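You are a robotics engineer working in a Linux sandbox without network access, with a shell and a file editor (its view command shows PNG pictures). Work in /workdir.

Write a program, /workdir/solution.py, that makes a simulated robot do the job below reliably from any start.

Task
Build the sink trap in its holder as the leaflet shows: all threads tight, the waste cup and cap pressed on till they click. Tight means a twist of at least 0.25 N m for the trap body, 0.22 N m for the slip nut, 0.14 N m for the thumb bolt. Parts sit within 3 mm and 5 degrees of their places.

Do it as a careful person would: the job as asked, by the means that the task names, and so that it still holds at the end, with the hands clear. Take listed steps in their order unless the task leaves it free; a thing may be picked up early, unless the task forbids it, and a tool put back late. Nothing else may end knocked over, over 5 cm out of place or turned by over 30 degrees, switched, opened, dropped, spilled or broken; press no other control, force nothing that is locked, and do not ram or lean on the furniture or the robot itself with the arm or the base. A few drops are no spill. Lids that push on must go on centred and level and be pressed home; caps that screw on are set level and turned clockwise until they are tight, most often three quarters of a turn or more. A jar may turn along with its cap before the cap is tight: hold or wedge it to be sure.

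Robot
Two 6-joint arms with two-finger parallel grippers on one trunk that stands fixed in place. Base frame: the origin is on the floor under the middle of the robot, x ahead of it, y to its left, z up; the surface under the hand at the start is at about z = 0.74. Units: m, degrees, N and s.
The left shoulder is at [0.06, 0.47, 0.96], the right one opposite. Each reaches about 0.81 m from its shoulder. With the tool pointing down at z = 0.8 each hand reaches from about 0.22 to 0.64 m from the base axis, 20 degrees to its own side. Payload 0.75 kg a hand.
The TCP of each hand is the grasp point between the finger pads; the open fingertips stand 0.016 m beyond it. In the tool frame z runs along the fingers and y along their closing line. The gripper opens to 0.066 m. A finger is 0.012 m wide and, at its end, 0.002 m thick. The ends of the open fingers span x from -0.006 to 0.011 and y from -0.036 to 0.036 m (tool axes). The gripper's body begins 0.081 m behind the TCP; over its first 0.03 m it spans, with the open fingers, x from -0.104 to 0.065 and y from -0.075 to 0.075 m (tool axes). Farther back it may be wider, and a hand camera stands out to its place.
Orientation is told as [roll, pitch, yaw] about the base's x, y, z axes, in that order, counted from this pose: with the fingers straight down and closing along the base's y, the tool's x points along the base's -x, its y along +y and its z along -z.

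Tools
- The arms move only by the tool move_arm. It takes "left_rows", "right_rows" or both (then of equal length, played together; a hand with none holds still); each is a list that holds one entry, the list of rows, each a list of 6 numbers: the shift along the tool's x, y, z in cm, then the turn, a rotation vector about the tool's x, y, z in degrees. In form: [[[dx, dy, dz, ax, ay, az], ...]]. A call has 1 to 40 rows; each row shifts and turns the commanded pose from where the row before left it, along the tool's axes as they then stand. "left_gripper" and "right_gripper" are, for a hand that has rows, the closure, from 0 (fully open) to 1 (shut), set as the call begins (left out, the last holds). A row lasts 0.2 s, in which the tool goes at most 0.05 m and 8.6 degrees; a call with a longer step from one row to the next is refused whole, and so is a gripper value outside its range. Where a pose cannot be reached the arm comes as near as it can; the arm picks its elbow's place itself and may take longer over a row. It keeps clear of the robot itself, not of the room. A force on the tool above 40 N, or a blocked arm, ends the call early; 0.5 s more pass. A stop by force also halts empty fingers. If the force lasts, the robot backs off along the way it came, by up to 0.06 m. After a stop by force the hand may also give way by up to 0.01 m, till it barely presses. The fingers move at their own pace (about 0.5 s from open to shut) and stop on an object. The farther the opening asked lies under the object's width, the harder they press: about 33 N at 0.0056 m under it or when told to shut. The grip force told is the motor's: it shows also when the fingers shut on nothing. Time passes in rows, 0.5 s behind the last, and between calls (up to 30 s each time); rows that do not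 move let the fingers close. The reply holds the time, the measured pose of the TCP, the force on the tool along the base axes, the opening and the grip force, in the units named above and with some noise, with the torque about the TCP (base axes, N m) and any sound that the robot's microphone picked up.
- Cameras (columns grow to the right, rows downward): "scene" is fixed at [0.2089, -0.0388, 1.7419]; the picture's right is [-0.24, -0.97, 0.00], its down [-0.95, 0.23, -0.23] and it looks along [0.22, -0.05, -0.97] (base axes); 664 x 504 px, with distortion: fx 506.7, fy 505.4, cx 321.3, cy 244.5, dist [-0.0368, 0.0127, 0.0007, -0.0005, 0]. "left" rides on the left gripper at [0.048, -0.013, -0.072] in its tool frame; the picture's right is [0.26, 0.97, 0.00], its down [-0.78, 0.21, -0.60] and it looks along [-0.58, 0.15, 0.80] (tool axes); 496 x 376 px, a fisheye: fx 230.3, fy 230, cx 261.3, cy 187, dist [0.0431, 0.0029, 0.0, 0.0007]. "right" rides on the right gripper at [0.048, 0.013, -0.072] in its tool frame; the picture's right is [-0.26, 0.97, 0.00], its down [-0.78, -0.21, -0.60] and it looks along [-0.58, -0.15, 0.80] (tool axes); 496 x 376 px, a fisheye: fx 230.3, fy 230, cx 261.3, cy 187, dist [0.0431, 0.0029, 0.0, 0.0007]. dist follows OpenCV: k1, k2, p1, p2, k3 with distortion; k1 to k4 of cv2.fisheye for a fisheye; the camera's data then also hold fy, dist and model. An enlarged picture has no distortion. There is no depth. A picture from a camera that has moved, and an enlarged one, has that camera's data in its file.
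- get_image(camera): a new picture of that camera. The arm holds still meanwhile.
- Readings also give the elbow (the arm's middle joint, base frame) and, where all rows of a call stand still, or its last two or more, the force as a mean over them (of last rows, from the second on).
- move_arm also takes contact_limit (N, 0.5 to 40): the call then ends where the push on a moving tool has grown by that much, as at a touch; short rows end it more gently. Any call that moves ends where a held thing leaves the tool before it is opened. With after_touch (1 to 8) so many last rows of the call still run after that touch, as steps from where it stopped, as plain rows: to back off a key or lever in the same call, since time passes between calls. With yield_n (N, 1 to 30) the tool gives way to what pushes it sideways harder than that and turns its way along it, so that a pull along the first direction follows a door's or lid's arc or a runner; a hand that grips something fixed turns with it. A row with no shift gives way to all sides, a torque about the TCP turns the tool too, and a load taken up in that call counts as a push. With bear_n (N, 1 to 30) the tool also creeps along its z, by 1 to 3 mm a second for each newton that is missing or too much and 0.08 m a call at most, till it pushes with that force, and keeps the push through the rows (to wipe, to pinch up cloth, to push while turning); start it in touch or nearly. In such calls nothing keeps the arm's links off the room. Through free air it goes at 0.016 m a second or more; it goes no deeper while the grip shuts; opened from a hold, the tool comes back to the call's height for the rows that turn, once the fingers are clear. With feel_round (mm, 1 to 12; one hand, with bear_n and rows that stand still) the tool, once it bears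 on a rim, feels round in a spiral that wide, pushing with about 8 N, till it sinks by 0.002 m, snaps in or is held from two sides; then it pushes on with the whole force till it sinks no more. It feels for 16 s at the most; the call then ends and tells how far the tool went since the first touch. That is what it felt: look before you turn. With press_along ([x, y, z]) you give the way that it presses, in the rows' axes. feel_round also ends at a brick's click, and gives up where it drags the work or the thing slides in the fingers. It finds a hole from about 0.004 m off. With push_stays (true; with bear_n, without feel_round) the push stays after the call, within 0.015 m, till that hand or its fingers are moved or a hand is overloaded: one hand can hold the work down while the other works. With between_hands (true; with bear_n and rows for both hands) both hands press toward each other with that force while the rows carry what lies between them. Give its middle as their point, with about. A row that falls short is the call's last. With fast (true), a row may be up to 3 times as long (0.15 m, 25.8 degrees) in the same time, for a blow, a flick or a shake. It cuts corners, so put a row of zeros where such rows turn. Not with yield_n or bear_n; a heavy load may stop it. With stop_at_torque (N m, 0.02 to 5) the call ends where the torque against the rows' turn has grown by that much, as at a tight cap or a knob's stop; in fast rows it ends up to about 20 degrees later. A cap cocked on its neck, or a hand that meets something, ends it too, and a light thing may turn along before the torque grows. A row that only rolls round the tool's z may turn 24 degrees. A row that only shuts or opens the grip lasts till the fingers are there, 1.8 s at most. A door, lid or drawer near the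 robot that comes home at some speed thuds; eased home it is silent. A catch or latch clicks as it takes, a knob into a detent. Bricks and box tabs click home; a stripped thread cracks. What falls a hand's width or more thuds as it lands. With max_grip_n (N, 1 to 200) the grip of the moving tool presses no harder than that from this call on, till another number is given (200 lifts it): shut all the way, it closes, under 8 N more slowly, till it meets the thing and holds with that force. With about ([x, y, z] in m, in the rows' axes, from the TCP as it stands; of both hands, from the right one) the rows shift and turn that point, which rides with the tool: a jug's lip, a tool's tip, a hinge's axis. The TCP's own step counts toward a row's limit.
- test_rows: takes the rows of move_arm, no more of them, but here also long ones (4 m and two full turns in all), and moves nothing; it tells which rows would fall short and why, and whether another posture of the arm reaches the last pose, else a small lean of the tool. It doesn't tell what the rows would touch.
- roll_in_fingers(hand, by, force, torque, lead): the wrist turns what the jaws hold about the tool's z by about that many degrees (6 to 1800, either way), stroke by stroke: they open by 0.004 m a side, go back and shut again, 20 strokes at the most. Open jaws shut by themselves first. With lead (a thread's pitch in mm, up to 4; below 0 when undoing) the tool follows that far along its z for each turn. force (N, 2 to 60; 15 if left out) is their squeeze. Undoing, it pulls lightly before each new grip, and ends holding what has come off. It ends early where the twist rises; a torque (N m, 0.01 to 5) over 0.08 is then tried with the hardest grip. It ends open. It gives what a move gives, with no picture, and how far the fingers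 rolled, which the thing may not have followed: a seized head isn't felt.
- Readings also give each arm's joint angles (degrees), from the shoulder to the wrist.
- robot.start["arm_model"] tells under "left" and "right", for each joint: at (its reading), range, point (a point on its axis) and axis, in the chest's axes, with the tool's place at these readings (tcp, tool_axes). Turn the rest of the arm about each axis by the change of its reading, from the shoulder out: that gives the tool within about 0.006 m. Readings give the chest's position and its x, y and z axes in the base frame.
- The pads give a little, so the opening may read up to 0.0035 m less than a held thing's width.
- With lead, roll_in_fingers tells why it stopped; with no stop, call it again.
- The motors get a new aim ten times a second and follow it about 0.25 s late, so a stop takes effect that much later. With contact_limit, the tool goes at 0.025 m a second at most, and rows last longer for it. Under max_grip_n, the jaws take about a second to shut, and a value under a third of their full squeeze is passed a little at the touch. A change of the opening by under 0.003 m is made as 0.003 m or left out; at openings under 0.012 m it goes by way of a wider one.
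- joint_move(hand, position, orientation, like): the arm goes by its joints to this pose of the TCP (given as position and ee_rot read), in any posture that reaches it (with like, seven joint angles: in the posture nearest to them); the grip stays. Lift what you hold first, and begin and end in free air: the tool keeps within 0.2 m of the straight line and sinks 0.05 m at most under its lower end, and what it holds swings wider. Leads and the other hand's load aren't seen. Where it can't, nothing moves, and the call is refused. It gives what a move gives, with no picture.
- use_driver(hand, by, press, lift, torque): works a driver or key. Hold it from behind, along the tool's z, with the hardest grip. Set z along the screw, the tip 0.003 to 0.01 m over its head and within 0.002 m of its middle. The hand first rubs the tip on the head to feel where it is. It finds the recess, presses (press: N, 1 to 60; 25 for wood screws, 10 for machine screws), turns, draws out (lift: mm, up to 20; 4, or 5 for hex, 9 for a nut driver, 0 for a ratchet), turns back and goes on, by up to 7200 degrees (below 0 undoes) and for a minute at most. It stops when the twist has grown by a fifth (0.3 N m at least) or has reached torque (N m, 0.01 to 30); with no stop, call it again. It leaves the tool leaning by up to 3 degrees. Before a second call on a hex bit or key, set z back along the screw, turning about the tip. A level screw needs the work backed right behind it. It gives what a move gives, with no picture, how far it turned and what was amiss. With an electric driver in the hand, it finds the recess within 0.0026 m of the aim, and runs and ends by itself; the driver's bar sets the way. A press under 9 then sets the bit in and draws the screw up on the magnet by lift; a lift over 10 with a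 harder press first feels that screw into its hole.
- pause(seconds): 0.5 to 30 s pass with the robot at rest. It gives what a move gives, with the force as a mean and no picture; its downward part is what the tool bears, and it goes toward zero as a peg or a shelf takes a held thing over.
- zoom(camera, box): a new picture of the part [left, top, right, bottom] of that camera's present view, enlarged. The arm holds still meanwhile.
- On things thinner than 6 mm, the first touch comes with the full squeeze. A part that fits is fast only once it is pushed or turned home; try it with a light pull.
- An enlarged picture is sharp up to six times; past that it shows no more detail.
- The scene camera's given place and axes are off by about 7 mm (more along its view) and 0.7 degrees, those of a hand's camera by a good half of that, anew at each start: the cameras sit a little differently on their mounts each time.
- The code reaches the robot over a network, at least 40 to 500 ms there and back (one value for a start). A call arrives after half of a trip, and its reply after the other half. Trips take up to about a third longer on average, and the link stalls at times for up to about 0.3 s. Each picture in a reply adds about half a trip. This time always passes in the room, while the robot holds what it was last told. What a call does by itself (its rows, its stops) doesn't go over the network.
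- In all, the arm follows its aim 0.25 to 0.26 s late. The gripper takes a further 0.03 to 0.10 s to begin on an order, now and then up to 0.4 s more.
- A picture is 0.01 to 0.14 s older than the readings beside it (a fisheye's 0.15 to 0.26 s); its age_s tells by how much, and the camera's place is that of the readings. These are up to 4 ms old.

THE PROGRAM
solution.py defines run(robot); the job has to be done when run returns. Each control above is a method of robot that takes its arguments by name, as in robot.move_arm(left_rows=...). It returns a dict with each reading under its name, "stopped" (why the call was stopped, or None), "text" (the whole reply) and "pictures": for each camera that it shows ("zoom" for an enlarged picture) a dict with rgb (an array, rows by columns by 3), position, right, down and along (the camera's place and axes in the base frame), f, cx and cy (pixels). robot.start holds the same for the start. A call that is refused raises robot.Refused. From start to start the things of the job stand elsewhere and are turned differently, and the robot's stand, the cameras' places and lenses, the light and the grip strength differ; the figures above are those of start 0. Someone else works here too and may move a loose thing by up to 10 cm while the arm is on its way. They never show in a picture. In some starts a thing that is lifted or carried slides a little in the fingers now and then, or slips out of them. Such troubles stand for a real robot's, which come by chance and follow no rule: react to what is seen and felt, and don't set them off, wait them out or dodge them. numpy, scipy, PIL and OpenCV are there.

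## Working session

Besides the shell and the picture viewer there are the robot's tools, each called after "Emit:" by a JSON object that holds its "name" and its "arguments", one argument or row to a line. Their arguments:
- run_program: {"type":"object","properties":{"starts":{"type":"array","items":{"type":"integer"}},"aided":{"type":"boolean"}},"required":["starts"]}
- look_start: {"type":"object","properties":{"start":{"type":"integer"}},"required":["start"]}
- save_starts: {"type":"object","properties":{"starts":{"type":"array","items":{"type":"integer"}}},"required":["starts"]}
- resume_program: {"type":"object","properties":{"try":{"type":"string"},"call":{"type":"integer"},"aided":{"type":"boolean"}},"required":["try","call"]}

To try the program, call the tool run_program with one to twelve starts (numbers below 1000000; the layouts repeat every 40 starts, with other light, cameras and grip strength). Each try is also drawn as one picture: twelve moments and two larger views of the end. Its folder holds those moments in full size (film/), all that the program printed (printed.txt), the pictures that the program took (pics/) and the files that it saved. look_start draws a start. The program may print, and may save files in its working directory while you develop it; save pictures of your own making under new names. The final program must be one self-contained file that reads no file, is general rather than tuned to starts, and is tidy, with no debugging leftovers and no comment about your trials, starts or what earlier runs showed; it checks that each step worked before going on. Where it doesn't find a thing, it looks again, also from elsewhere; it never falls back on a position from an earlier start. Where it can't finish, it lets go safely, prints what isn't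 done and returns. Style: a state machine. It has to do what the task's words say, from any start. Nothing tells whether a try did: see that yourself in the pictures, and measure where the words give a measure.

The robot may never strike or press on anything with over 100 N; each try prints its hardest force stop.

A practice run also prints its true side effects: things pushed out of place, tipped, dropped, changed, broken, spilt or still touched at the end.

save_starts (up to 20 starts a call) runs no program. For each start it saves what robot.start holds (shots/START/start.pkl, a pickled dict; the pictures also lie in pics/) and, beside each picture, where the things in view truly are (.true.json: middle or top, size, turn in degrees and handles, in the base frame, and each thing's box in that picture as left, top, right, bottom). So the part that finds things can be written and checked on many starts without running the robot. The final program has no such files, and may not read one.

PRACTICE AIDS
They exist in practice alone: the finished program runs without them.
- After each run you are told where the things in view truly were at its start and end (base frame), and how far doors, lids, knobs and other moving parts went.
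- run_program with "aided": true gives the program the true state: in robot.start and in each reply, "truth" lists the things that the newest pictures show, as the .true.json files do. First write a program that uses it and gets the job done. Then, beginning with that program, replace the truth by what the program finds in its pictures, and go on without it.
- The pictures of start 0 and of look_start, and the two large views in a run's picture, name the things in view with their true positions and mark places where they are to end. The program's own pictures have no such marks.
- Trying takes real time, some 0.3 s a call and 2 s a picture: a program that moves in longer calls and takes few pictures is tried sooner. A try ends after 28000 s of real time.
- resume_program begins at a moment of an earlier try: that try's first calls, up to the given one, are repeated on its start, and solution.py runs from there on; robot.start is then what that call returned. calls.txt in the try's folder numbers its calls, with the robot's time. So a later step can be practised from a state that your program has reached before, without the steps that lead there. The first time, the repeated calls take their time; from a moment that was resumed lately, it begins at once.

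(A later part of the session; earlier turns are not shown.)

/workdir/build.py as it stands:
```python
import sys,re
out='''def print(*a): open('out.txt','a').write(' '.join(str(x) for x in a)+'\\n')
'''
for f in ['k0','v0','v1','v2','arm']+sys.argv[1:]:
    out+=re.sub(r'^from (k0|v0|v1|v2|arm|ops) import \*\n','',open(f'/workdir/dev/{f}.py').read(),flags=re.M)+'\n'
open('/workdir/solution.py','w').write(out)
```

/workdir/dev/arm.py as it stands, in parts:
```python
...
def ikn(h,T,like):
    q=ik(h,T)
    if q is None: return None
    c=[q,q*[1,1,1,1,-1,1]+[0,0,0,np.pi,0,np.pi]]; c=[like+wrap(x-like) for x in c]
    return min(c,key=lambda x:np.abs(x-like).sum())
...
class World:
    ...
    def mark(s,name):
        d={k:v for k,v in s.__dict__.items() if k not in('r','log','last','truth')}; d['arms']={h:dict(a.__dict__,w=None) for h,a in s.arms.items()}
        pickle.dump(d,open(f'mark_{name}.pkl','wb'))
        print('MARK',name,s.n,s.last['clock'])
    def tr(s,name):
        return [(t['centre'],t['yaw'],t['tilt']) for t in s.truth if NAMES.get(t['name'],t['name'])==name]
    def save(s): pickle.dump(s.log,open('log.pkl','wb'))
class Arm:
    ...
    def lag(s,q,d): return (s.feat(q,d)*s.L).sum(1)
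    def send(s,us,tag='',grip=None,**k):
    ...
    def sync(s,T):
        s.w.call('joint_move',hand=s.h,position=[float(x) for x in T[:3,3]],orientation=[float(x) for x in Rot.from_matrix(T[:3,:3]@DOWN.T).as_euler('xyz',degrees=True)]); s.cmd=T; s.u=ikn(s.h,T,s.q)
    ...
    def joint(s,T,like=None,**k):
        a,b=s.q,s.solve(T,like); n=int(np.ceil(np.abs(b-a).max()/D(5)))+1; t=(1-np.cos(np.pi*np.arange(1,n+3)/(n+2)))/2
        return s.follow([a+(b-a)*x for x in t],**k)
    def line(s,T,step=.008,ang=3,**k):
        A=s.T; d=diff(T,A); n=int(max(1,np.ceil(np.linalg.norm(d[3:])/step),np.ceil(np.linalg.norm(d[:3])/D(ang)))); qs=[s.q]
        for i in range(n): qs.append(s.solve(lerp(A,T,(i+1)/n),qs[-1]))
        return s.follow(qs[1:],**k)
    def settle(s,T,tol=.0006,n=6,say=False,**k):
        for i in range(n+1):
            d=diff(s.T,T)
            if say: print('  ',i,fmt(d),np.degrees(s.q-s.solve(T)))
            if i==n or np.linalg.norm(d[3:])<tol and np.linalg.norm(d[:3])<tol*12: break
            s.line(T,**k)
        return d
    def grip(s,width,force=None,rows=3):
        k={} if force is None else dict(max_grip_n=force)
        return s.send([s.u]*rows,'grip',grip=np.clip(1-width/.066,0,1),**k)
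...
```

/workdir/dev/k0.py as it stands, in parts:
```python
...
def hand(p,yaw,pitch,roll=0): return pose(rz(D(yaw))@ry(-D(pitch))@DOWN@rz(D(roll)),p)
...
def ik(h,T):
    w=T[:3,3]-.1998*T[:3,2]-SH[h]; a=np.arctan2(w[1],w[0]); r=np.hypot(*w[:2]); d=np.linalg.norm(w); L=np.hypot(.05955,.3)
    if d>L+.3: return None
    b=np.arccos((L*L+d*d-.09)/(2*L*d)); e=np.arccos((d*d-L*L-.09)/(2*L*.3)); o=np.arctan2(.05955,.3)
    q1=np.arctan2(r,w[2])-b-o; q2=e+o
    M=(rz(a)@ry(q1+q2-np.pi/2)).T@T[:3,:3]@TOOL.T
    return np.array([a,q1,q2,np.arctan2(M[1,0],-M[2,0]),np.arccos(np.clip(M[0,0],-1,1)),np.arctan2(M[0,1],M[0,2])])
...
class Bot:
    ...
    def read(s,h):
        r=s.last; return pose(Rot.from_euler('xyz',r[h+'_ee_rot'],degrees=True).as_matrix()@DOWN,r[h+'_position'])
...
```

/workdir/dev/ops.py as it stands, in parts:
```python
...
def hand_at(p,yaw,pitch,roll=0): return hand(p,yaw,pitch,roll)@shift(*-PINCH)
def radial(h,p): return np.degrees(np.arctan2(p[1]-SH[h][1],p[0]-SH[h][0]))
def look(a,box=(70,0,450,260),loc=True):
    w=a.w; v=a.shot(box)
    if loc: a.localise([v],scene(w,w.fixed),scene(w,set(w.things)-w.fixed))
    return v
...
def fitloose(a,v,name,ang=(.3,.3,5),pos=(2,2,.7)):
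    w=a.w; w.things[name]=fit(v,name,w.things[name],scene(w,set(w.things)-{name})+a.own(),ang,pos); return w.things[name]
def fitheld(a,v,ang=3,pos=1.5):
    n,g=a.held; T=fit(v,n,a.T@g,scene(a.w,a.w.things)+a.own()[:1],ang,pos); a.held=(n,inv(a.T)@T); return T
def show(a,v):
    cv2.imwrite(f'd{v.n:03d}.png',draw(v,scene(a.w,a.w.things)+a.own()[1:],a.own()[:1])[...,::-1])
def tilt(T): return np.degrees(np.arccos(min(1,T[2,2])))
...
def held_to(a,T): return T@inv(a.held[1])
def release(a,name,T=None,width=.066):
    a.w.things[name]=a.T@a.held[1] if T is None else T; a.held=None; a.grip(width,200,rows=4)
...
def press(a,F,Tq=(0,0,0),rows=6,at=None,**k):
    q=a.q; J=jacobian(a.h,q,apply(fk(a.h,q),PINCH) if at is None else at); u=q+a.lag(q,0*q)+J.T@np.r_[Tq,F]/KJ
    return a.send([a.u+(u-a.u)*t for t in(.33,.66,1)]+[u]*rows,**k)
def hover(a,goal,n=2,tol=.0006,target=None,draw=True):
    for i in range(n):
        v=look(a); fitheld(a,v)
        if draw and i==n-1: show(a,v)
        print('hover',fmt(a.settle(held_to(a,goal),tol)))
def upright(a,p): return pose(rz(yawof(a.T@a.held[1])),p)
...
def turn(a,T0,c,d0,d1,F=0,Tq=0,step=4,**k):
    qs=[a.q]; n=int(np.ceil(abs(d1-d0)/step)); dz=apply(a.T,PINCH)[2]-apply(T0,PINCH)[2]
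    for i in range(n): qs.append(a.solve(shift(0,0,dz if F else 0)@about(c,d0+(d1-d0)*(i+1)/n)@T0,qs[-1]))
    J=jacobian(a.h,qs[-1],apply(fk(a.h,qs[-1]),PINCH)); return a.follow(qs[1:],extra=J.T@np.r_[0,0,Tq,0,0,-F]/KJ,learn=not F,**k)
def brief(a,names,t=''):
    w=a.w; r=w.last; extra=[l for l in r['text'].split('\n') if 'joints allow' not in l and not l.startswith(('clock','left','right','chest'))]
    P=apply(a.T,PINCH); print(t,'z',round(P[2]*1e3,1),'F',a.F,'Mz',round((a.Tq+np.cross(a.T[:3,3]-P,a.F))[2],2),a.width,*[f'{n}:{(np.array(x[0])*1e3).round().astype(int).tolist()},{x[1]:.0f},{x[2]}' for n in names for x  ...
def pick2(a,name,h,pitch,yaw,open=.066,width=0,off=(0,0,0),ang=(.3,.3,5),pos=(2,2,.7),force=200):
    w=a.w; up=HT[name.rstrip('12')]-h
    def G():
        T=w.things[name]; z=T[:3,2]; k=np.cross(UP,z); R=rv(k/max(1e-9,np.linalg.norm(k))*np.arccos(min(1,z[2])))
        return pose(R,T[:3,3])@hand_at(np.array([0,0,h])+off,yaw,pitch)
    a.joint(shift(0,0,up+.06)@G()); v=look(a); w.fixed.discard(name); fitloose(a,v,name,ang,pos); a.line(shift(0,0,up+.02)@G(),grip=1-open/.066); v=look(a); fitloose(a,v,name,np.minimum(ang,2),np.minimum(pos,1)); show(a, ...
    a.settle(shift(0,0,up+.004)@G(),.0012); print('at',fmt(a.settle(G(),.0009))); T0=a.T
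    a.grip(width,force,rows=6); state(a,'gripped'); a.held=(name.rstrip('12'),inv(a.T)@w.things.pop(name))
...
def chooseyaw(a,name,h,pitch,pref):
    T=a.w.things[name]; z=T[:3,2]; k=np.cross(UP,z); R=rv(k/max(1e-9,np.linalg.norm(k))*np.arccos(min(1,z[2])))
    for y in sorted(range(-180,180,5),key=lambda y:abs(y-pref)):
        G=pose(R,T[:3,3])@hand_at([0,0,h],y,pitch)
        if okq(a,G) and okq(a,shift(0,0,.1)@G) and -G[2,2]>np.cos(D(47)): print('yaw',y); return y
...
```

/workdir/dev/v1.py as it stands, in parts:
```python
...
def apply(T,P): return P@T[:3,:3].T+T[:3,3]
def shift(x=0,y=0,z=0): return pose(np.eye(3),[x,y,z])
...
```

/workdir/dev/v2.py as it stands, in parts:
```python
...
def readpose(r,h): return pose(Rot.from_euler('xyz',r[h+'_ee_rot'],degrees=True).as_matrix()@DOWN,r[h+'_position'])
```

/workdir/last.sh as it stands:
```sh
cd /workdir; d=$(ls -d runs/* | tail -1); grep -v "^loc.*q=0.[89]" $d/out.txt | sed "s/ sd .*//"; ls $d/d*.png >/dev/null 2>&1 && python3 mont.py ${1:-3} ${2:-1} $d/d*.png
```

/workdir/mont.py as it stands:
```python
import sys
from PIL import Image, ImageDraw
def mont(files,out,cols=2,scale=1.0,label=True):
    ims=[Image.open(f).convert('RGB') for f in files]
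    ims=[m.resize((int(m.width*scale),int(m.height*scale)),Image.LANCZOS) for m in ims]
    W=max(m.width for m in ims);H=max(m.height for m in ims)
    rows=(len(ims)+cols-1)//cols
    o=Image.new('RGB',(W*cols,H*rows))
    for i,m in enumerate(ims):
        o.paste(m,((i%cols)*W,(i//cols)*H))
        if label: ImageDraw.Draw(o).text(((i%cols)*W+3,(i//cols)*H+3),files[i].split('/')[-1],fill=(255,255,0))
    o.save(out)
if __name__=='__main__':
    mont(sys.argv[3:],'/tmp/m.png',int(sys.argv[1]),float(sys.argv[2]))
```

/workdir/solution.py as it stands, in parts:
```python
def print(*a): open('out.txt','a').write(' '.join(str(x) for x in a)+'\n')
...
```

```bash
cd /workdir; sh last.sh 4 .8 | grep -v "^MARK bolt\|^loc\|^fit bolt.*q=0.[0-5]"
```

```text
yaw 0
fit ring2 #579 q=0.88 n=168 [-0.03  0.02  0.  ]deg [ 0.15 -0.05 -0.2 ]mm
fit ring2 #581 q=0.87 n=165 [-0.03 -0.01  0.  ]deg [ 0.37  0.1  -0.12]mm
at [-0.01 -0.14  0.04]deg [-0.29  0.54  0.64]mm
gripped z 759.0 F [ 0.9  0.7 -0.7] Tq [ 0.04  0.02 -0.01] w 0.0022 gf 31.0 []
fit ring #592 q=0.88 n=103 [-0.25 -0.46 -0.  ]deg [0.62 1.38 0.11]mm
0.3943861853722344
fit ring #595 q=0.80 n=100 [-0.12 -0.03 -0.  ]deg [-0.09 -0.12 -0.02]mm
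hover [-0.37 -0.06 -0.1 ]deg [ 0.06 -0.37 -0.4 ]mm
fit ring #599 q=0.81 n=102 [-0.08 -0.13  0.  ]deg [-0.08 -0.01  0.13]mm
hover [-0.21 -0.16 -0.06]deg [-0.18 -0.02  0.34]mm
 z 970.0 F [-1.5 -2.6  0.1] Tq [ 0.01 -0.02 -0.04] w 0.0022 gf 31.2 []
[([0.503, -0.014, 0.804], -91.0, 0), ([0.503, -0.017, 0.967], -45.0, 0)]
fit ring2 #608 q=0.86 n=127 [-0.53  0.31  0.  ]deg [ 0.72 -0.21 -1.13]mm
0.607751694924034 [([0.503, -0.014, 0.804], -91.0, 0), ([0.503, -0.017, 0.959], -42.0, 0)]
MARK s 608 1217.9
fit strainer #611 q=0.86 n=123 [-1.23 -0.23  0.  ]deg [-0.46 -0.63  0.54]mm
yaw 25
SINGULAR [ 11.14  27.24 111.01 -91.53 -21.6   92.14]
```

```bash
cd /workdir; python3 - <<'E'
s=open('dev/arm.py').read()
s=s.replace("c=[q,q*[1,1,1,1,-1,1]+[0,0,0,np.pi,0,np.pi]];","c=[q];")
open('dev/arm.py','w').write(s)
E
python3 build.py ops x18
```

```text
(no output)
```

Emit:
{"name": "resume_program", "arguments": {
  "try": "026_start4",
  "call": 576,
  "aided": true
}}

```text
start 4: the program crashed; ended at 1412 s after 127 calls; force stops 0; side effects: none; picture: runs/028_start4/film.png
truly, at the start (base frame, m): sediment cup middle [0.553, 0.11, 0.776], turned -90.0 degrees; sealing ring middle [0.458, 0.11, 0.757], turned -90.0 degrees; dip tube middle [0.338, 0.184, 0.795], turned -66.0 degrees; red washer middle [0.377, 0.082, 0.751], turned 8.0 degrees; sealing ring middle [0.458, -0.14, 0.757], turned -90.0 degrees; waste strainer middle [0.554, -0.291, 0.754], turned 92.0 degrees; trap body middle [0.538, 0.205, 0.782], turned -90.0 degrees; slip nut middle [0.324, -0.06, 0.757], turned -32.0 degrees; waste cup middle [0.553, -0.14, 0.768], turned -90.0 degrees; thumb bolt middle [0.402, -0.028, 0.758], turned 80.0 degrees; waste cap middle [0.372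, -0.243, 0.755], turned -166.0 degrees; blue work board middle [0.468, -0.015, 0.751], turned -90.0 degrees; trap holder middle [0.503, -0.015, 0.762], turned -90.0 degrees
truly, at the end (base frame, m): sediment cup middle [0.505, -0.016, 0.786], turned -90.0 degrees; sealing ring middle [0.504, -0.014, 0.804], turned -90.0 degrees; dip tube middle [0.505, -0.015, 0.886], turned -91.0 degrees; sealing ring middle [0.505, -0.015, 0.959], turned -49.0 degrees; waste strainer middle [0.505, -0.015, 0.956], turned 108.0 degrees; trap body middle [0.49, -0.017, 0.84], turned -83.0 degrees; slip nut middle [0.505, -0.016, 0.875], turned -146.0 degrees; waste cup middle [0.505, -0.015, 0.94], turned -49.0 degrees; thumb bolt middle [0.505, -0.015, 0.963], turned 103.0 degrees; waste cap middle [0.372, -0.243, 0.755], turned -166.0 degrees; trap holder middle [0.504, -0.016, 0.762], turned -90.0 degrees; blue work board middle [0.469, -0.015, 0.751], turned -90.0 degrees; sink trap leaflet middle [0.76, -0.09, 0.873], turned -89.0 degrees
Traceback (most recent call last):
  File "solution.py", line 517, in run
    a.joint(hand_at(top+[0,0,.06],yaw+40,42),like=ik(a.h,hand_at(top+[0,0,.06],yaw+40,42)))
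    ~~~~~~~^^^^^^^^^^^^^^^^^^^^^^^^^^^^^^^^^^^^^^^^^^^^^^^^^^^^^^^^^^^^^^^^^^^^^^^^^^^^^^^^
  File "solution.py", line 346, in joint
    a,b=s.q,s.solve(T,like); n=int(np.ceil(np.abs(b-a).max()/D(5)))+1; t=(1-np.cos(np.pi*np.arange(1,n+3)/(n+2)))/2
            ~~~~~~~^^^^^^^^
  File "solution.py", line 309, in solve
    q=ikn(s.h,twist(T,-s.x[6:]),(s.q if like is None else like)+s.x[:6]); assert q is not None,'unreachable'
                                                                                 ^^^^^^^^^^^^^
AssertionError: unreachable
```

```bash
cd /workdir; sh last.sh 4 .8 | grep -v "^MARK bolt\|^loc\|^fit bolt.*q=0.[0-5]\|ring"
```

```text
yaw 0
at [ 0.15 -0.05 -0.04]deg [-0.6   1.44  0.68]mm
gripped z 759.4 F [ 0.2  0.3 -0.2] Tq [-0.04  0.01 -0.03] w 0.0022 gf 30.9 []
2.2802571101237916
hover [ 0.15 -0.11 -0.07]deg [0.15 0.47 0.18]mm
hover [ 0.36 -0.3  -0.02]deg [1.42 0.49 1.52]mm
 z 965.5 F [-0.3 -0.8 -0.6] Tq [-0.07  0.    0.  ] w 0.0022 gf 31.3 []
[([0.503, -0.014, 0.804], -91.0, 0), ([0.503, -0.017, 0.963], -44.0, 1)]
0.790974560637805 [([0.503, -0.014, 0.804], -91.0, 0), ([0.503, -0.016, 0.959], -45.0, 0)]
MARK s 614 1227.2
fit strainer #617 q=0.86 n=125 [-1.21 -0.14  0.  ]deg [-0.65 -0.59  0.76]mm
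yaw 25
fit strainer #619 q=0.86 n=135 [ 0.37  0.03 -0.  ]deg [-0.26  0.16 -0.  ]mm
fit strainer #621 q=0.81 n=147 [-0.23  0.31  0.  ]deg [-0.15 -0.21 -0.04]mm
at [ 0.06 -0.1  -0.1 ]deg [ 0.52 -0.24  0.67]mm
gripped z 761.5 F [-1.3  0.3 -0.3] Tq [0.07 0.03 0.05] w 0.0577 gf 31.6 []
fit strainer #631 q=0.81 n=136 [-0.42 -0.08 -0.03]deg [ 0.54 -0.73  0.11]mm
16.391552983288786
 z 814.1 F [ 3.3 -0.2 -1.5] Mz 0.08 0.0577 strainer:[557, -293, 806],90,17 cup:[504, -16, 940],-45,0
fit strainer #634 q=0.83 n=134 [ 0.22  0.13 -0.  ]deg [-0.13  0.05  0.04]mm
hover [-0.19 -0.16 -0.53]deg [ 1.   -1.    0.67]mm
fit strainer #641 q=0.79 n=136 [-0.49 -0.02 -0.  ]deg [-0.01 -0.17 -0.06]mm
hover [-0.2   0.16 -0.14]deg [ 0.21 -0.28 -0.33]mm
MARK t 647 1292.6
-0.006 z 977.4 F [2.6 3.3 1.4] Mz -0.02 0.0577 strainer:[505, -15, 969],110,1 cup:[504, -16, 940],-45,0
-0.012 z 974.2 F [2.6 3.2 1.1] Mz 0.01 0.0577 strainer:[506, -15, 966],110,1 cup:[504, -16, 940],-44,0
-0.016 z 967.7 F [-1.8 -3.4 -1.2] Mz 0.01 0.0577 strainer:[505, -17, 959],111,5 cup:[504, -16, 940],-44,0
6 z 965.2 F [-3.6 -3.2  0.4] Mz -0.03 0.0577 strainer:[505, -18, 957],110,3 cup:[504, -17, 940],-44,1
0 z 967.0 F [-1.8 -2.3 -1.2] Mz 0.01 0.0577 strainer:[506, -19, 959],110,2 cup:[505, -18, 940],-45,1
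fit strainer #655 q=0.85 n=134 [ 0.11  0.26 -0.  ]deg [-2.54  1.84 -2.79]mm
[502.17 -16.27 948.42] [([0.503, -0.014, 0.804], -91.0, 0), ([0.503, -0.016, 0.959], -45.0, 0)]
 z 999.4 F [1.8 1.4 0.5] Mz -0.01 0.0659 strainer:[504, -17, 956],110,0 cup:[503, -16, 940],-45,0
MARK u 655 1307.0
fit bolt #660 q=0.80 n=62 [ 0.04  0.12 10.69]deg [ 0.82  8.97 -0.48]mm
fit bolt #660 q=0.67 n=51 [-0.01 -0.09 -7.31]deg [-2.24 -4.33  0.16]mm
stud dir -19.307282996123057
MARK v 661 1329.4
[-65.97  46.98  85.56  65.85  32.93 -99.67]
fit bolt #663 q=0.79 n=75 [0.05 0.15 0.68]deg [-0.21 -2.48  1.39]mm
at [-0.29 -0.08 -0.09]deg [ 0.6  -0.15  0.15]mm
fit bolt #669 q=0.81 n=70 [0.27 0.8  0.6 ]deg [-1.44  0.42 -0.1 ]mm
 z 804.7 F [ 0.7 -1.9 -1.4] Mz 0.1 0.0185 bolt:[404, -24, 803],71,90 strainer:[504, -15, 956],113,0 cup:[504, -15, 940],-44,0
MARK w 669 1348.2
[ -44.2    30.84   64.47  -16.16   41.11 -156.22]
fit bolt #673 q=0.81 n=65 [0.02 0.07 0.  ]deg [-0.17  0.17  0.21]mm
hover [0.01 0.19 0.07]deg [-0.73  0.31 -2.89]mm
fit bolt #680 q=0.80 n=68 [ 0.57  0.21 -0.  ]deg [-0.12  0.55  0.25]mm
hover [ 0.18  0.13 -0.15]deg [ 0.25  0.22 -0.14]mm
fit bolt #685 q=0.83 n=69 [-0.52 -0.7  -0.  ]deg [ 0.45 -0.41  0.21]mm
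hover [ 0.18  0.   -0.12]deg [-0.26  0.07  1.45]mm
MARK x 691 1391.3
-0.005 z 982.8 F [-3.3  2.2 -1.2] Mz 0.07 0.0185 bolt:[504, -17, 968],133,1 strainer:[504, -15, 956],113,0 cup:[504, -16, 940],-44,0
-0.009 z 978.1 F [-1.6  2.2 -0.1] Mz 0.03 0.0185 bolt:[505, -17, 963],133,1 strainer:[505, -16, 956],113,1 cup:[505, -16, 940],-44,1
-0.013 z 980.3 F [-6.   5.4 -3.5] Mz 0.06 0.0185 bolt:[506, -18, 966],133,1 strainer:[506, -17, 958],113,1 cup:[506, -17, 942],-44,1
-0.016 z 978.0 F [-1.2  2.2  2.5] Mz 0.03 0.0185 bolt:[506, -19, 963],133,2 strainer:[506, -19, 956],113,2 cup:[506, -19, 940],-44,2
 z 977.8 F [-2.4  1.6  2.2] Mz 0.06 0.0185 bolt:[506, -19, 963],133,2 strainer:[506, -19, 956],113,2 cup:[506, -18, 940],-45,2
[ -43.18   33.87   66.82  -20.56   37.6  -149.94]
0 z 977.2 F [-7.1  5.5  2.8] Mz 0.14 0.0185 bolt:[506, -18, 963],118,2 strainer:[506, -18, 956],109,2 cup:[506, -18, 940],-48,2
[ -39.11   38.01   59.54  -34.54   49.16 -127.36]
1 z 977.8 F [-8.3  6.7  2.2] Mz 0.21 0.0185 bolt:[505, -19, 963],103,2 strainer:[505, -18, 956],108,2 cup:[505, -18, 940],-49,2
[ -36.05   46.16   44.63  -40.51   65.44 -114.65]
fit bolt #700 q=0.79 n=69 [ 0.78 -0.3   0.01]deg [0.11 0.57 0.6 ]mm
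rel z 978.8 F [-5.3  3.4 -1.7] Mz 0.1 0.0337 bolt:[505, -15, 963],103,0 strainer:[505, -15, 956],108,0 cup:[505, -15, 940],-49,0
fit bolt #703 q=0.77 n=52 [0.43 0.89 0.  ]deg [ 0.08  1.78 -0.38]mm
[502.66 -15.76 946.33]
MARK y 703 1412.0
```

```bash
cd /workdir; for r in 025 026 027 028; do echo $r; ls -l --time-style=full-iso runs/${r}_start4/ | awk '{print substr($7,1,8),$9}' | sort | tr '\n' ' '; echo; done; nproc; uptime
```

```text
025
  00:00:00 calls.txt 00:00:00 film.png 12:27:48 printed.txt 12:27:48 solution.py 12:31:30 d402.png 12:31:32 mark_nut0.pkl 12:32:24 mark_nut1.pkl 12:33:16 mark_nut2.pkl 12:34:08 mark_nut3.pkl 12:34:53 mark_nut4.pkl 12:35:39 mark_nut5.pkl 12:36:24 mark_nut6.pkl 12:37:04 mark_nut7.pkl 12:37:53 mark_nut8.pkl 12:38:48 mark_nut9.pkl 12:39:37 mark_nut10.pkl 12:40:44 mark_nut11.pkl 12:41:40 mark_nut12.pkl 12:42:40 pics 12:42:42 d525.png 12:42:42 log.pkl 12:42:42 mark_p.pkl 12:42:42 out.txt 12:43:30 film 
026
  00:00:00 calls.txt 00:00:00 film.png 12:44:19 printed.txt 12:44:19 solution.py 12:55:05 mark_p.pkl 12:55:15 d528.png 12:55:31 d538.png 12:55:45 d541.png 12:56:16 d555.png 12:56:29 mark_q.pkl 12:57:44 d573.png 12:57:52 pics 12:57:53 d576.png 12:57:53 log.pkl 12:57:53 mark_r.pkl 12:57:53 out.txt 12:58:51 film 
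027
  00:00:00 calls.txt 00:00:00 film.png 13:00:30 solution.py 13:04:08 d581.png 13:04:25 d592.png 13:04:34 d595.png 13:04:42 d599.png 13:04:56 d608.png 13:04:56 mark_s.pkl 13:05:04 d611.png 13:05:04 log.pkl 13:05:04 out.txt 13:05:04 pics 13:05:04 printed.txt 13:05:50 film 
028
  00:00:00 calls.txt 00:00:00 film.png 13:06:17 solution.py 13:06:30 d581.png 13:06:49 d593.png 13:07:03 d596.png 13:07:22 d602.png 13:07:55 d614.png 13:07:55 mark_s.pkl 13:08:03 d617.png 13:08:14 d621.png 13:08:32 d631.png 13:08:43 d634.png 13:08:59 d641.png 13:09:13 mark_t.pkl 13:09:40 d655.png 13:09:40 mark_u.pkl 13:09:54 d660.png 13:10:01 mark_v.pkl 13:10:07 d663.png 13:10:23 d669.png 13:10:23 mark_w.pkl 13:10:44 d673.png 13:11:12 d685.png 13:11:30 mark_x.pkl 13:12:36 d700.png 13:12:45 d703.png 13:12:45 log.pkl 13:12:45 mark_y.pkl 13:12:45 out.txt 13:12:45 pics 13:12:45 printed.txt 13:15:19 film 
2
 13:15:44 up  3:07,  0 users,  load average: 0.07, 0.02, 0.00
```

View /tmp/m.png

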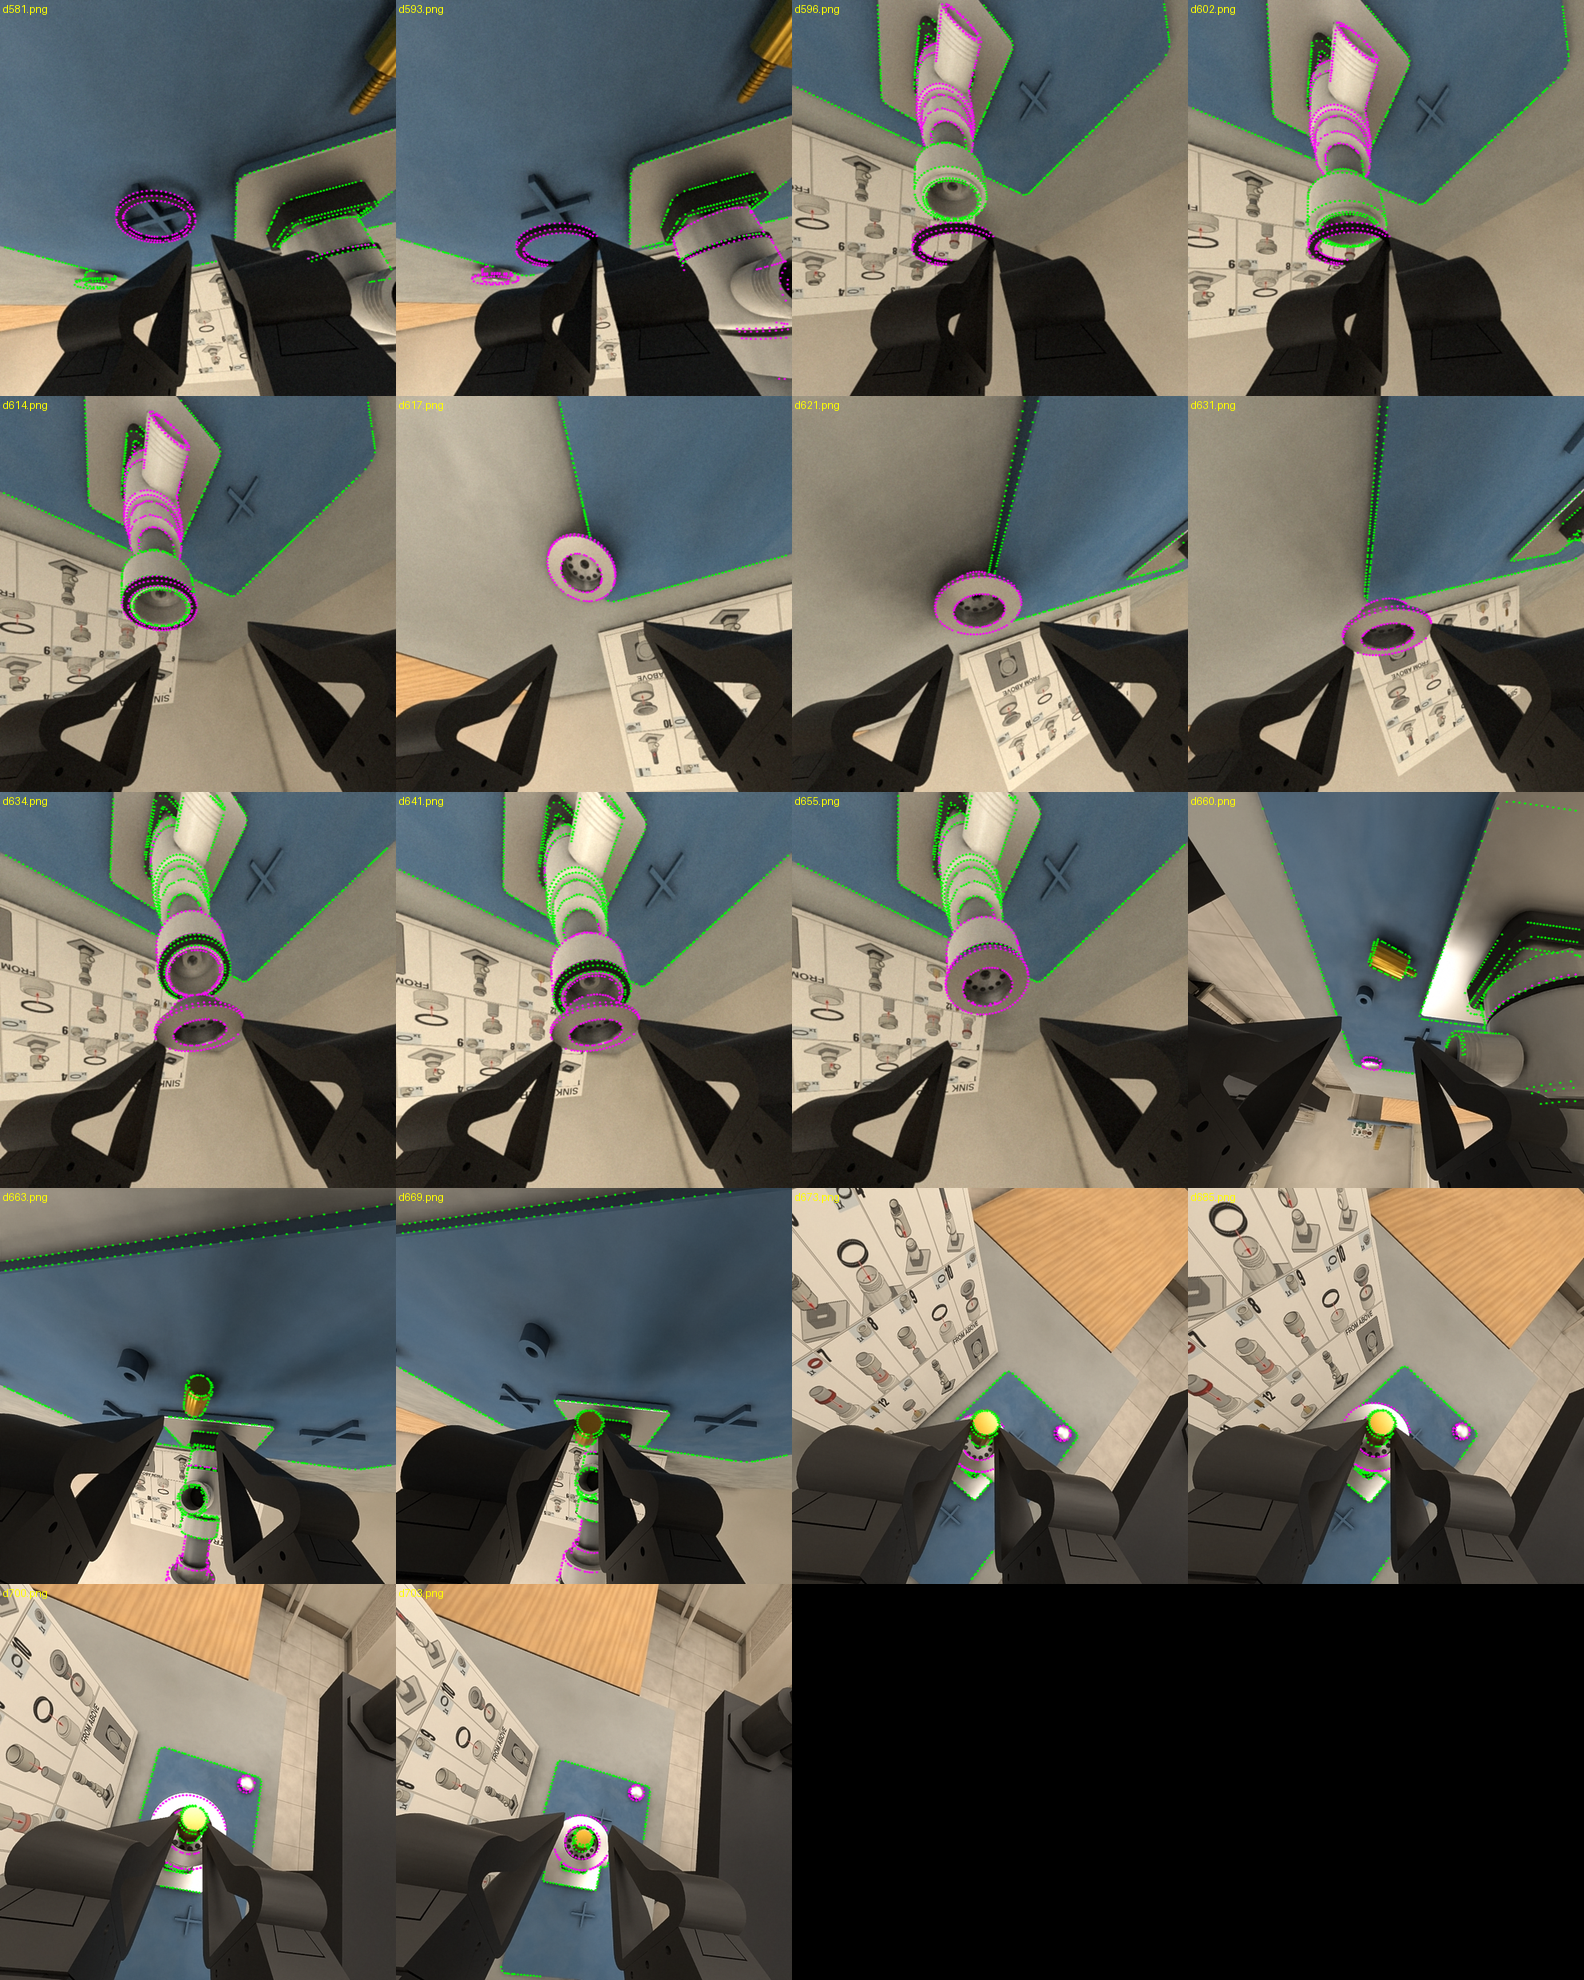

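```bash
cd /workdir
cat > dev/x19.py <<'E'
def run(robot):
    w=World(robot,'/workdir/runs/028_start4/mark_y.pkl'); L,R=w.arms['left'],w.arms['right']
    try:
        top=apply(w.things['cup'],np.array([0,0,.041])); N=['bolt','cup','tube']
        a=L; a.line(shift(-.06,.08,0)@a.T,step=.03); T=hand([.42,.42,1.05],0,10); a.joint(T,like=ik('left',T))
        a=R; yaw=radial('right',top); w.things['bolt']=shift(top[0],top[1],.942); a.joint(hand_at(top+[0,0,.05],yaw+30,45),grip=.45); v=look(a); T=fitloose(a,v,'bolt',(1,1,.1),1.5); print(T[:3,3]*1e3); show(a,v); sw=80
        for k in range(14):
            c=apply(w.things['bolt'],np.array([0,0,.035])); c[2]=w.tr('bolt')[0][0][2]+.014; G=hand_at(c,yaw+sw/2,45); a.line(G,ang=8); d=a.settle(G,.0015,2); w.mark(f'bolt{k}')
            a.grip(0,200,rows=3); T0=a.T; y0=w.tr('bolt')[0][1]; c0=w.tr('cup')[0][1]
            r=turn(a,T0,c,0,-sw,F=2,relax=False,step=8 if k<2 else 6,**(dict(stop_at_torque=.2) if k>1 else {})); brief(a,N,f'{k} {np.round(d[3:]*1e3,1)}')
            dy=(y0-w.tr('bolt')[0][1])%360; dc=(c0-w.tr('cup')[0][1]+180)%360-180
            if r['stopped']: a.sync(readpose(w.last,'right')); brief(a,N,'sync')
            if r['stopped'] or not sw-25<dy<sw+25 or dc>25:
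                T0=a.T
                for i in range(4): turn(a,T0,c,-4*i,-4*i-4,F=2,relax=False); brief(a,N,i)
                press(a,(0,0,0),rows=2); a.grip(.036,rows=2); break
            a.send([a.q+a.lag(a.q,0*a.q)]*2,grip=.45)
        a.line(shift(0,0,.03)@a.T); v=look(a); T=fitloose(a,v,'bolt',(1,1,.1),1.5); print(T[:3,3]*1e3); show(a,v); w.mark('z'); top=apply(T,np.array([0,0,.042])); top[2]=w.tr('bolt')[0][0][2]+.021
        a.joint(hand_at([.38,-.22,.98],90,25)); pick2(a,'cap',.007,44,chooseyaw(a,'cap',.007,44,90),open=.058); a.line(shift(0,0,.05)@a.T); v=look(a); print(tilt(fitheld(a,v))); show(a,v); N=['cap','bolt']; brief(a,N)
        a.line(shift(0,0,.2)@a.T,step=.03); a.joint(hand_at(top+[0,0,.03],yaw,44)); goal=upright(a,top+[0,0,.012]); hover(a,goal,1); goal[2,3]-=.009; hover(a,goal,1); w.mark('za')
        for z in (-.004,-.008):
            g=held_to(a,shift(0,0,z)@goal); a.line(g,learn=False); brief(a,N,z)
        for f in (5,10,15,20,25,0): press(a,(0,0,-f),rows=2); brief(a,N,f)
        v=look(a); print(fitheld(a,v)[:3,3]*1e3); show(a,v); release(a,'cap'); brief(a,N,'rel'); a.line(shift(0,0,.03)@a.T); v=look(a); print(fitloose(a,v,'cap',(1,1,.1),1.5)[:3,3]*1e3); show(a,v); w.mark('zz')
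    finally: w.save()
E
python3 build.py ops x19; cd dev; python3 - <<'E'
from ops import *
class A: h='right'
a=A(); a.w=A(); a.w.things={'cap':shift(.372,-.243,.748)}
y=chooseyaw(a,'cap',.007,44,90)
top=np.array([.502,-.016,.961])
for T in (hand_at([.38,-.22,.98],90,25),hand_at([.372,-.243,1.0],y,44),hand_at(top+[0,0,.05],76,45),hand_at(top+[0,0,.02],86,45)): print(np.degrees(ik('right',T)))
E
```

```text
yaw 90
[ 27.35   2.28 103.38  24.59  64.43 -71.46]
[ 14.92  -3.38 113.82  47.66  65.24 -94.36]
[ 37.48  32.81  59.71  32.84  54.28 -50.02]
[ 35.48  37.87  56.64  39.18  59.75 -62.97]
```

Emit:
{"name": "resume_program", "arguments": {
  "try": "028_start4",
  "call": 703,
  "aided": true
}}

```text
start 4: the program ran to its end; ended at 1685 s after 125 calls; force stops 0; side effects: none; picture: runs/029_start4/film.png
truly, at the start (base frame, m): sediment cup middle [0.553, 0.11, 0.776], turned -90.0 degrees; sealing ring middle [0.458, 0.11, 0.757], turned -90.0 degrees; dip tube middle [0.338, 0.184, 0.795], turned -66.0 degrees; red washer middle [0.377, 0.082, 0.751], turned 8.0 degrees; sealing ring middle [0.458, -0.14, 0.757], turned -90.0 degrees; waste strainer middle [0.554, -0.291, 0.754], turned 92.0 degrees; trap body middle [0.538, 0.205, 0.782], turned -90.0 degrees; slip nut middle [0.324, -0.06, 0.757], turned -32.0 degrees; waste cup middle [0.553, -0.14, 0.768], turned -90.0 degrees; thumb bolt middle [0.402, -0.028, 0.758], turned 80.0 degrees; waste cap middle [0.372, -0.243, 0.755], turned -166.0 degrees; blue work board middle [0.468, -0.015, 0.751], turned -90.0 degrees; trap holder middle [0.503, -0.015, 0.762], turned -90.0 degrees
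truly, at the end (base frame, m): sediment cup middle [0.503, -0.016, 0.786], turned -91.0 degrees; sealing ring middle [0.503, -0.015, 0.804], turned -91.0 degrees; dip tube middle [0.504, -0.016, 0.886], turned 173.0 degrees; sealing ring middle [0.503, -0.016, 0.959], turned -145.0 degrees; waste strainer middle [0.503, -0.016, 0.955], turned 13.0 degrees; trap body middle [0.489, -0.018, 0.84], turned -84.0 degrees; slip nut middle [0.503, -0.016, 0.875], turned -146.0 degrees; waste cup middle [0.504, -0.016, 0.939], turned -145.0 degrees; thumb bolt middle [0.504, -0.016, 0.96], turned 60.0 degrees; waste cap middle [0.504, -0.016, 0.979], turned 143.0 degrees; trap holder middle [0.504, -0.016, 0.762], turned -90.0 degrees; blue work board middle [0.469, -0.015, 0.751], turned -90.0 degrees; sink trap leaflet middle [0.76, -0.09, 0.873], turned -89.0 degrees
```

```bash
cd /workdir; sh last.sh 4 .8 | grep -v "^loc"
```

```text
fit bolt #707 q=0.80 n=64 [-0.05 -0.12  0.  ]deg [0.14 0.35 1.32]mm
[502.13 -15.39 943.32]
MARK bolt0 710 1431.7
0 [-0.4 -0.9 -1.3] z 975.7 F [-4.4 -6.   1.9] Mz 0.13 0.0185 bolt:[505, -15, 963],22,0 cup:[505, -15, 939],-53,0 tube:[505, -15, 886],-95,0
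MARK bolt1 716 1444.6
1 [ 0.4 -0.3  2. ] z 978.9 F [-4.  -5.9  0.3] Mz 0.09 0.0185 bolt:[504, -15, 963],-58,0 cup:[504, -15, 939],-77,0 tube:[504, -15, 886],-120,0
MARK bolt2 720 1454.2
2 [-0.4 -1.   0.4] z 977.6 F [-3.9 -5.6  1.2] Mz 0.09 0.0185 bolt:[504, -15, 963],-138,0 cup:[504, -15, 939],-88,0 tube:[504, -15, 886],-131,0
MARK bolt3 726 1467.7
3 [-0.1  0.2 -0.2] z 976.1 F [-4.3 -6.3  1.6] Mz 0.11 0.0185 bolt:[504, -16, 962],142,0 cup:[504, -16, 939],-92,0 tube:[504, -15, 886],-134,0
MARK bolt4 731 1479.4
4 [ 0.6 -0.7 -0. ] z 976.1 F [-4.1 -5.6  2.5] Mz 0.14 0.0185 bolt:[504, -15, 962],62,0 cup:[504, -15, 939],-103,0 tube:[504, -15, 886],-145,0
MARK bolt5 737 1493.3
5 [ 0.6 -0.9 -4. ] z 971.9 F [-4.2 -7.   1.1] Mz 0.1 0.0185 bolt:[504, -15, 962],-17,1 cup:[504, -15, 940],-112,0 tube:[504, -15, 886],-154,0
MARK bolt6 743 1506.7
6 [-0.2  0.1  2.8] z 978.4 F [-4.5 -5.9  2.4] Mz 0.12 0.0185 bolt:[504, -16, 962],-97,0 cup:[504, -16, 939],-114,0 tube:[504, -15, 886],-157,0
MARK bolt7 748 1518.5
7 [-0.7 -0.6  0.9] z 977.3 F [-4.3 -5.3  2.3] Mz 0.07 0.0185 bolt:[505, -15, 962],-177,1 cup:[505, -15, 940],-116,1 tube:[504, -15, 886],-158,1
MARK bolt8 752 1528.8
8 [ 0.1 -0.7  0.7] z 976.5 F [-5.4 -7.1  0.9] Mz 0.11 0.0185 bolt:[504, -15, 961],103,0 cup:[504, -15, 939],-117,0 tube:[504, -15, 886],-160,0
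MARK bolt9 756 1539.0
9 [-0.6 -0.6 -0.9] z 974.4 F [-4.9 -7.1  2.6] Mz 0.09 0.0185 bolt:[505, -15, 961],23,0 cup:[504, -15, 940],-120,0 tube:[504, -15, 886],-163,0
MARK bolt10 762 1552.6
10 [ 0.6  0.3 -0.1] z 974.5 F [-5.  -7.   1.9] Mz 0.1 0.0185 bolt:[504, -15, 961],-55,0 cup:[504, -15, 940],-123,0 tube:[504, -15, 886],-166,0
MARK bolt11 766 1562.8
11 [-0.9 -0.4 -0.6] z 974.7 F [-4.1 -6.7  2.6] Mz 0.12 0.0185 bolt:[505, -15, 961],-136,0 cup:[504, -15, 939],-129,0 tube:[504, -15, 886],-172,0
MARK bolt12 772 1576.0
12 [-0.6  0.1 -2.8] z 972.4 F [-5.6 -6.2  1.6] Mz 0.11 0.0185 bolt:[506, -15, 961],146,1 cup:[505, -15, 940],-137,1 tube:[504, -15, 887],-180,1
MARK bolt13 776 1586.3
13 [-0.5 -0.6 -1.2] z 972.9 F [-4.  -5.7  2.2] Mz 0.13 0.0185 bolt:[505, -15, 960],66,0 cup:[505, -15, 940],-144,0 tube:[504, -15, 886],174,0
fit bolt #781 q=0.76 n=61 [ 0.12 -0.38 -0.  ]deg [-0.68  0.75  0.4 ]mm
[501.45 -14.64 943.73]
MARK z 781 1595.2
yaw 90
fit cap #784 q=0.82 n=84 [ 0.04 -0.01  0.  ]deg [-0.21  0.05  0.4 ]mm
fit cap #786 q=0.82 n=81 [ 0.03 -0.03 -0.  ]deg [ 0.25 -0.18  0.2 ]mm
at [-0.    0.31  0.21]deg [-2.27  0.33 -1.58]mm
gripped z 754.2 F [-1.2 -0.3 -0.6] Tq [ 0.03 -0.02 -0.03] w 0.0411 gf 30.9 []
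fit cap #800 q=0.86 n=67 [0.56 0.   0.01]deg [-1.88  0.04  0.56]mm
0.9739420157636892
 z 807.2 F [-0.7 -0.5  0.4] Mz -0.04 0.0411 cap:[372, -243, 808],-166,0 bolt:[504, -15, 960],66,0
fit cap #803 q=0.88 n=64 [-0.03  0.41 -0.  ]deg [ 0.07  0.15 -0.24]mm
hover [-0.33 -0.44 -0.27]deg [ 1.39 -0.79  0.67]mm
fit cap #810 q=0.86 n=64 [ 0.16 -0.08  0.  ]deg [ 0.02  0.03 -0.01]mm
hover [-0.08 -0.07  0.16]deg [-0.1   0.01  0.05]mm
MARK za 816 1665.4
-0.004 z 984.3 F [-1.8 -0.8 -1.4] Mz -0.0 0.0411 cap:[502, -16, 986],149,1 bolt:[503, -15, 960],66,0
-0.008 z 980.1 F [-2.7 -2.3 -1.8] Mz 0.01 0.0411 cap:[503, -16, 981],149,1 bolt:[503, -16, 960],66,1
5 z 979.2 F [2.4 3.6 5.1] Mz -0.02 0.0411 cap:[503, -16, 981],149,1 bolt:[503, -16, 960],66,0
10 z 979.1 F [ 0.3 -0.1  9.3] Mz 0.01 0.0411 cap:[503, -17, 980],149,1 bolt:[503, -16, 960],66,1
15 z 978.2 F [ 0.3  1.  15.2] Mz -0.0 0.0411 cap:[502, -17, 979],149,1 bolt:[502, -17, 960],66,1 heard: snap
20 z 977.1 F [ 4.1  3.5 21.2] Mz 0.01 0.0411 cap:[502, -17, 979],149,1 bolt:[502, -17, 960],66,1
25 z 967.2 F [ 2.4  2.4 24.9] Mz 0.03 0.0403 cap:[500, -18, 979],143,1 bolt:[501, -18, 960],60,1
0 z 969.0 F [-4.  -3.3 -4.1] Mz -0.03 0.0403 cap:[501, -19, 981],143,1 bolt:[501, -18, 962],60,1
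fit cap #825 q=0.82 n=37 [ 3.1  -2.32  0.02]deg [ 0.37  0.59 -0.16]mm
[499.34 -17.76 964.01]
rel z 970.8 F [-1.4 -1.3 -1.6] Mz 0.0 0.0659 cap:[504, -16, 979],143,0 bolt:[504, -16, 960],60,0
fit cap #828 q=0.72 n=49 [-0.05 -0.01 -0.  ]deg [1.65 1.34 0.73]mm
[500.99 -16.42 964.74]
MARK zz 828 1684.2
```

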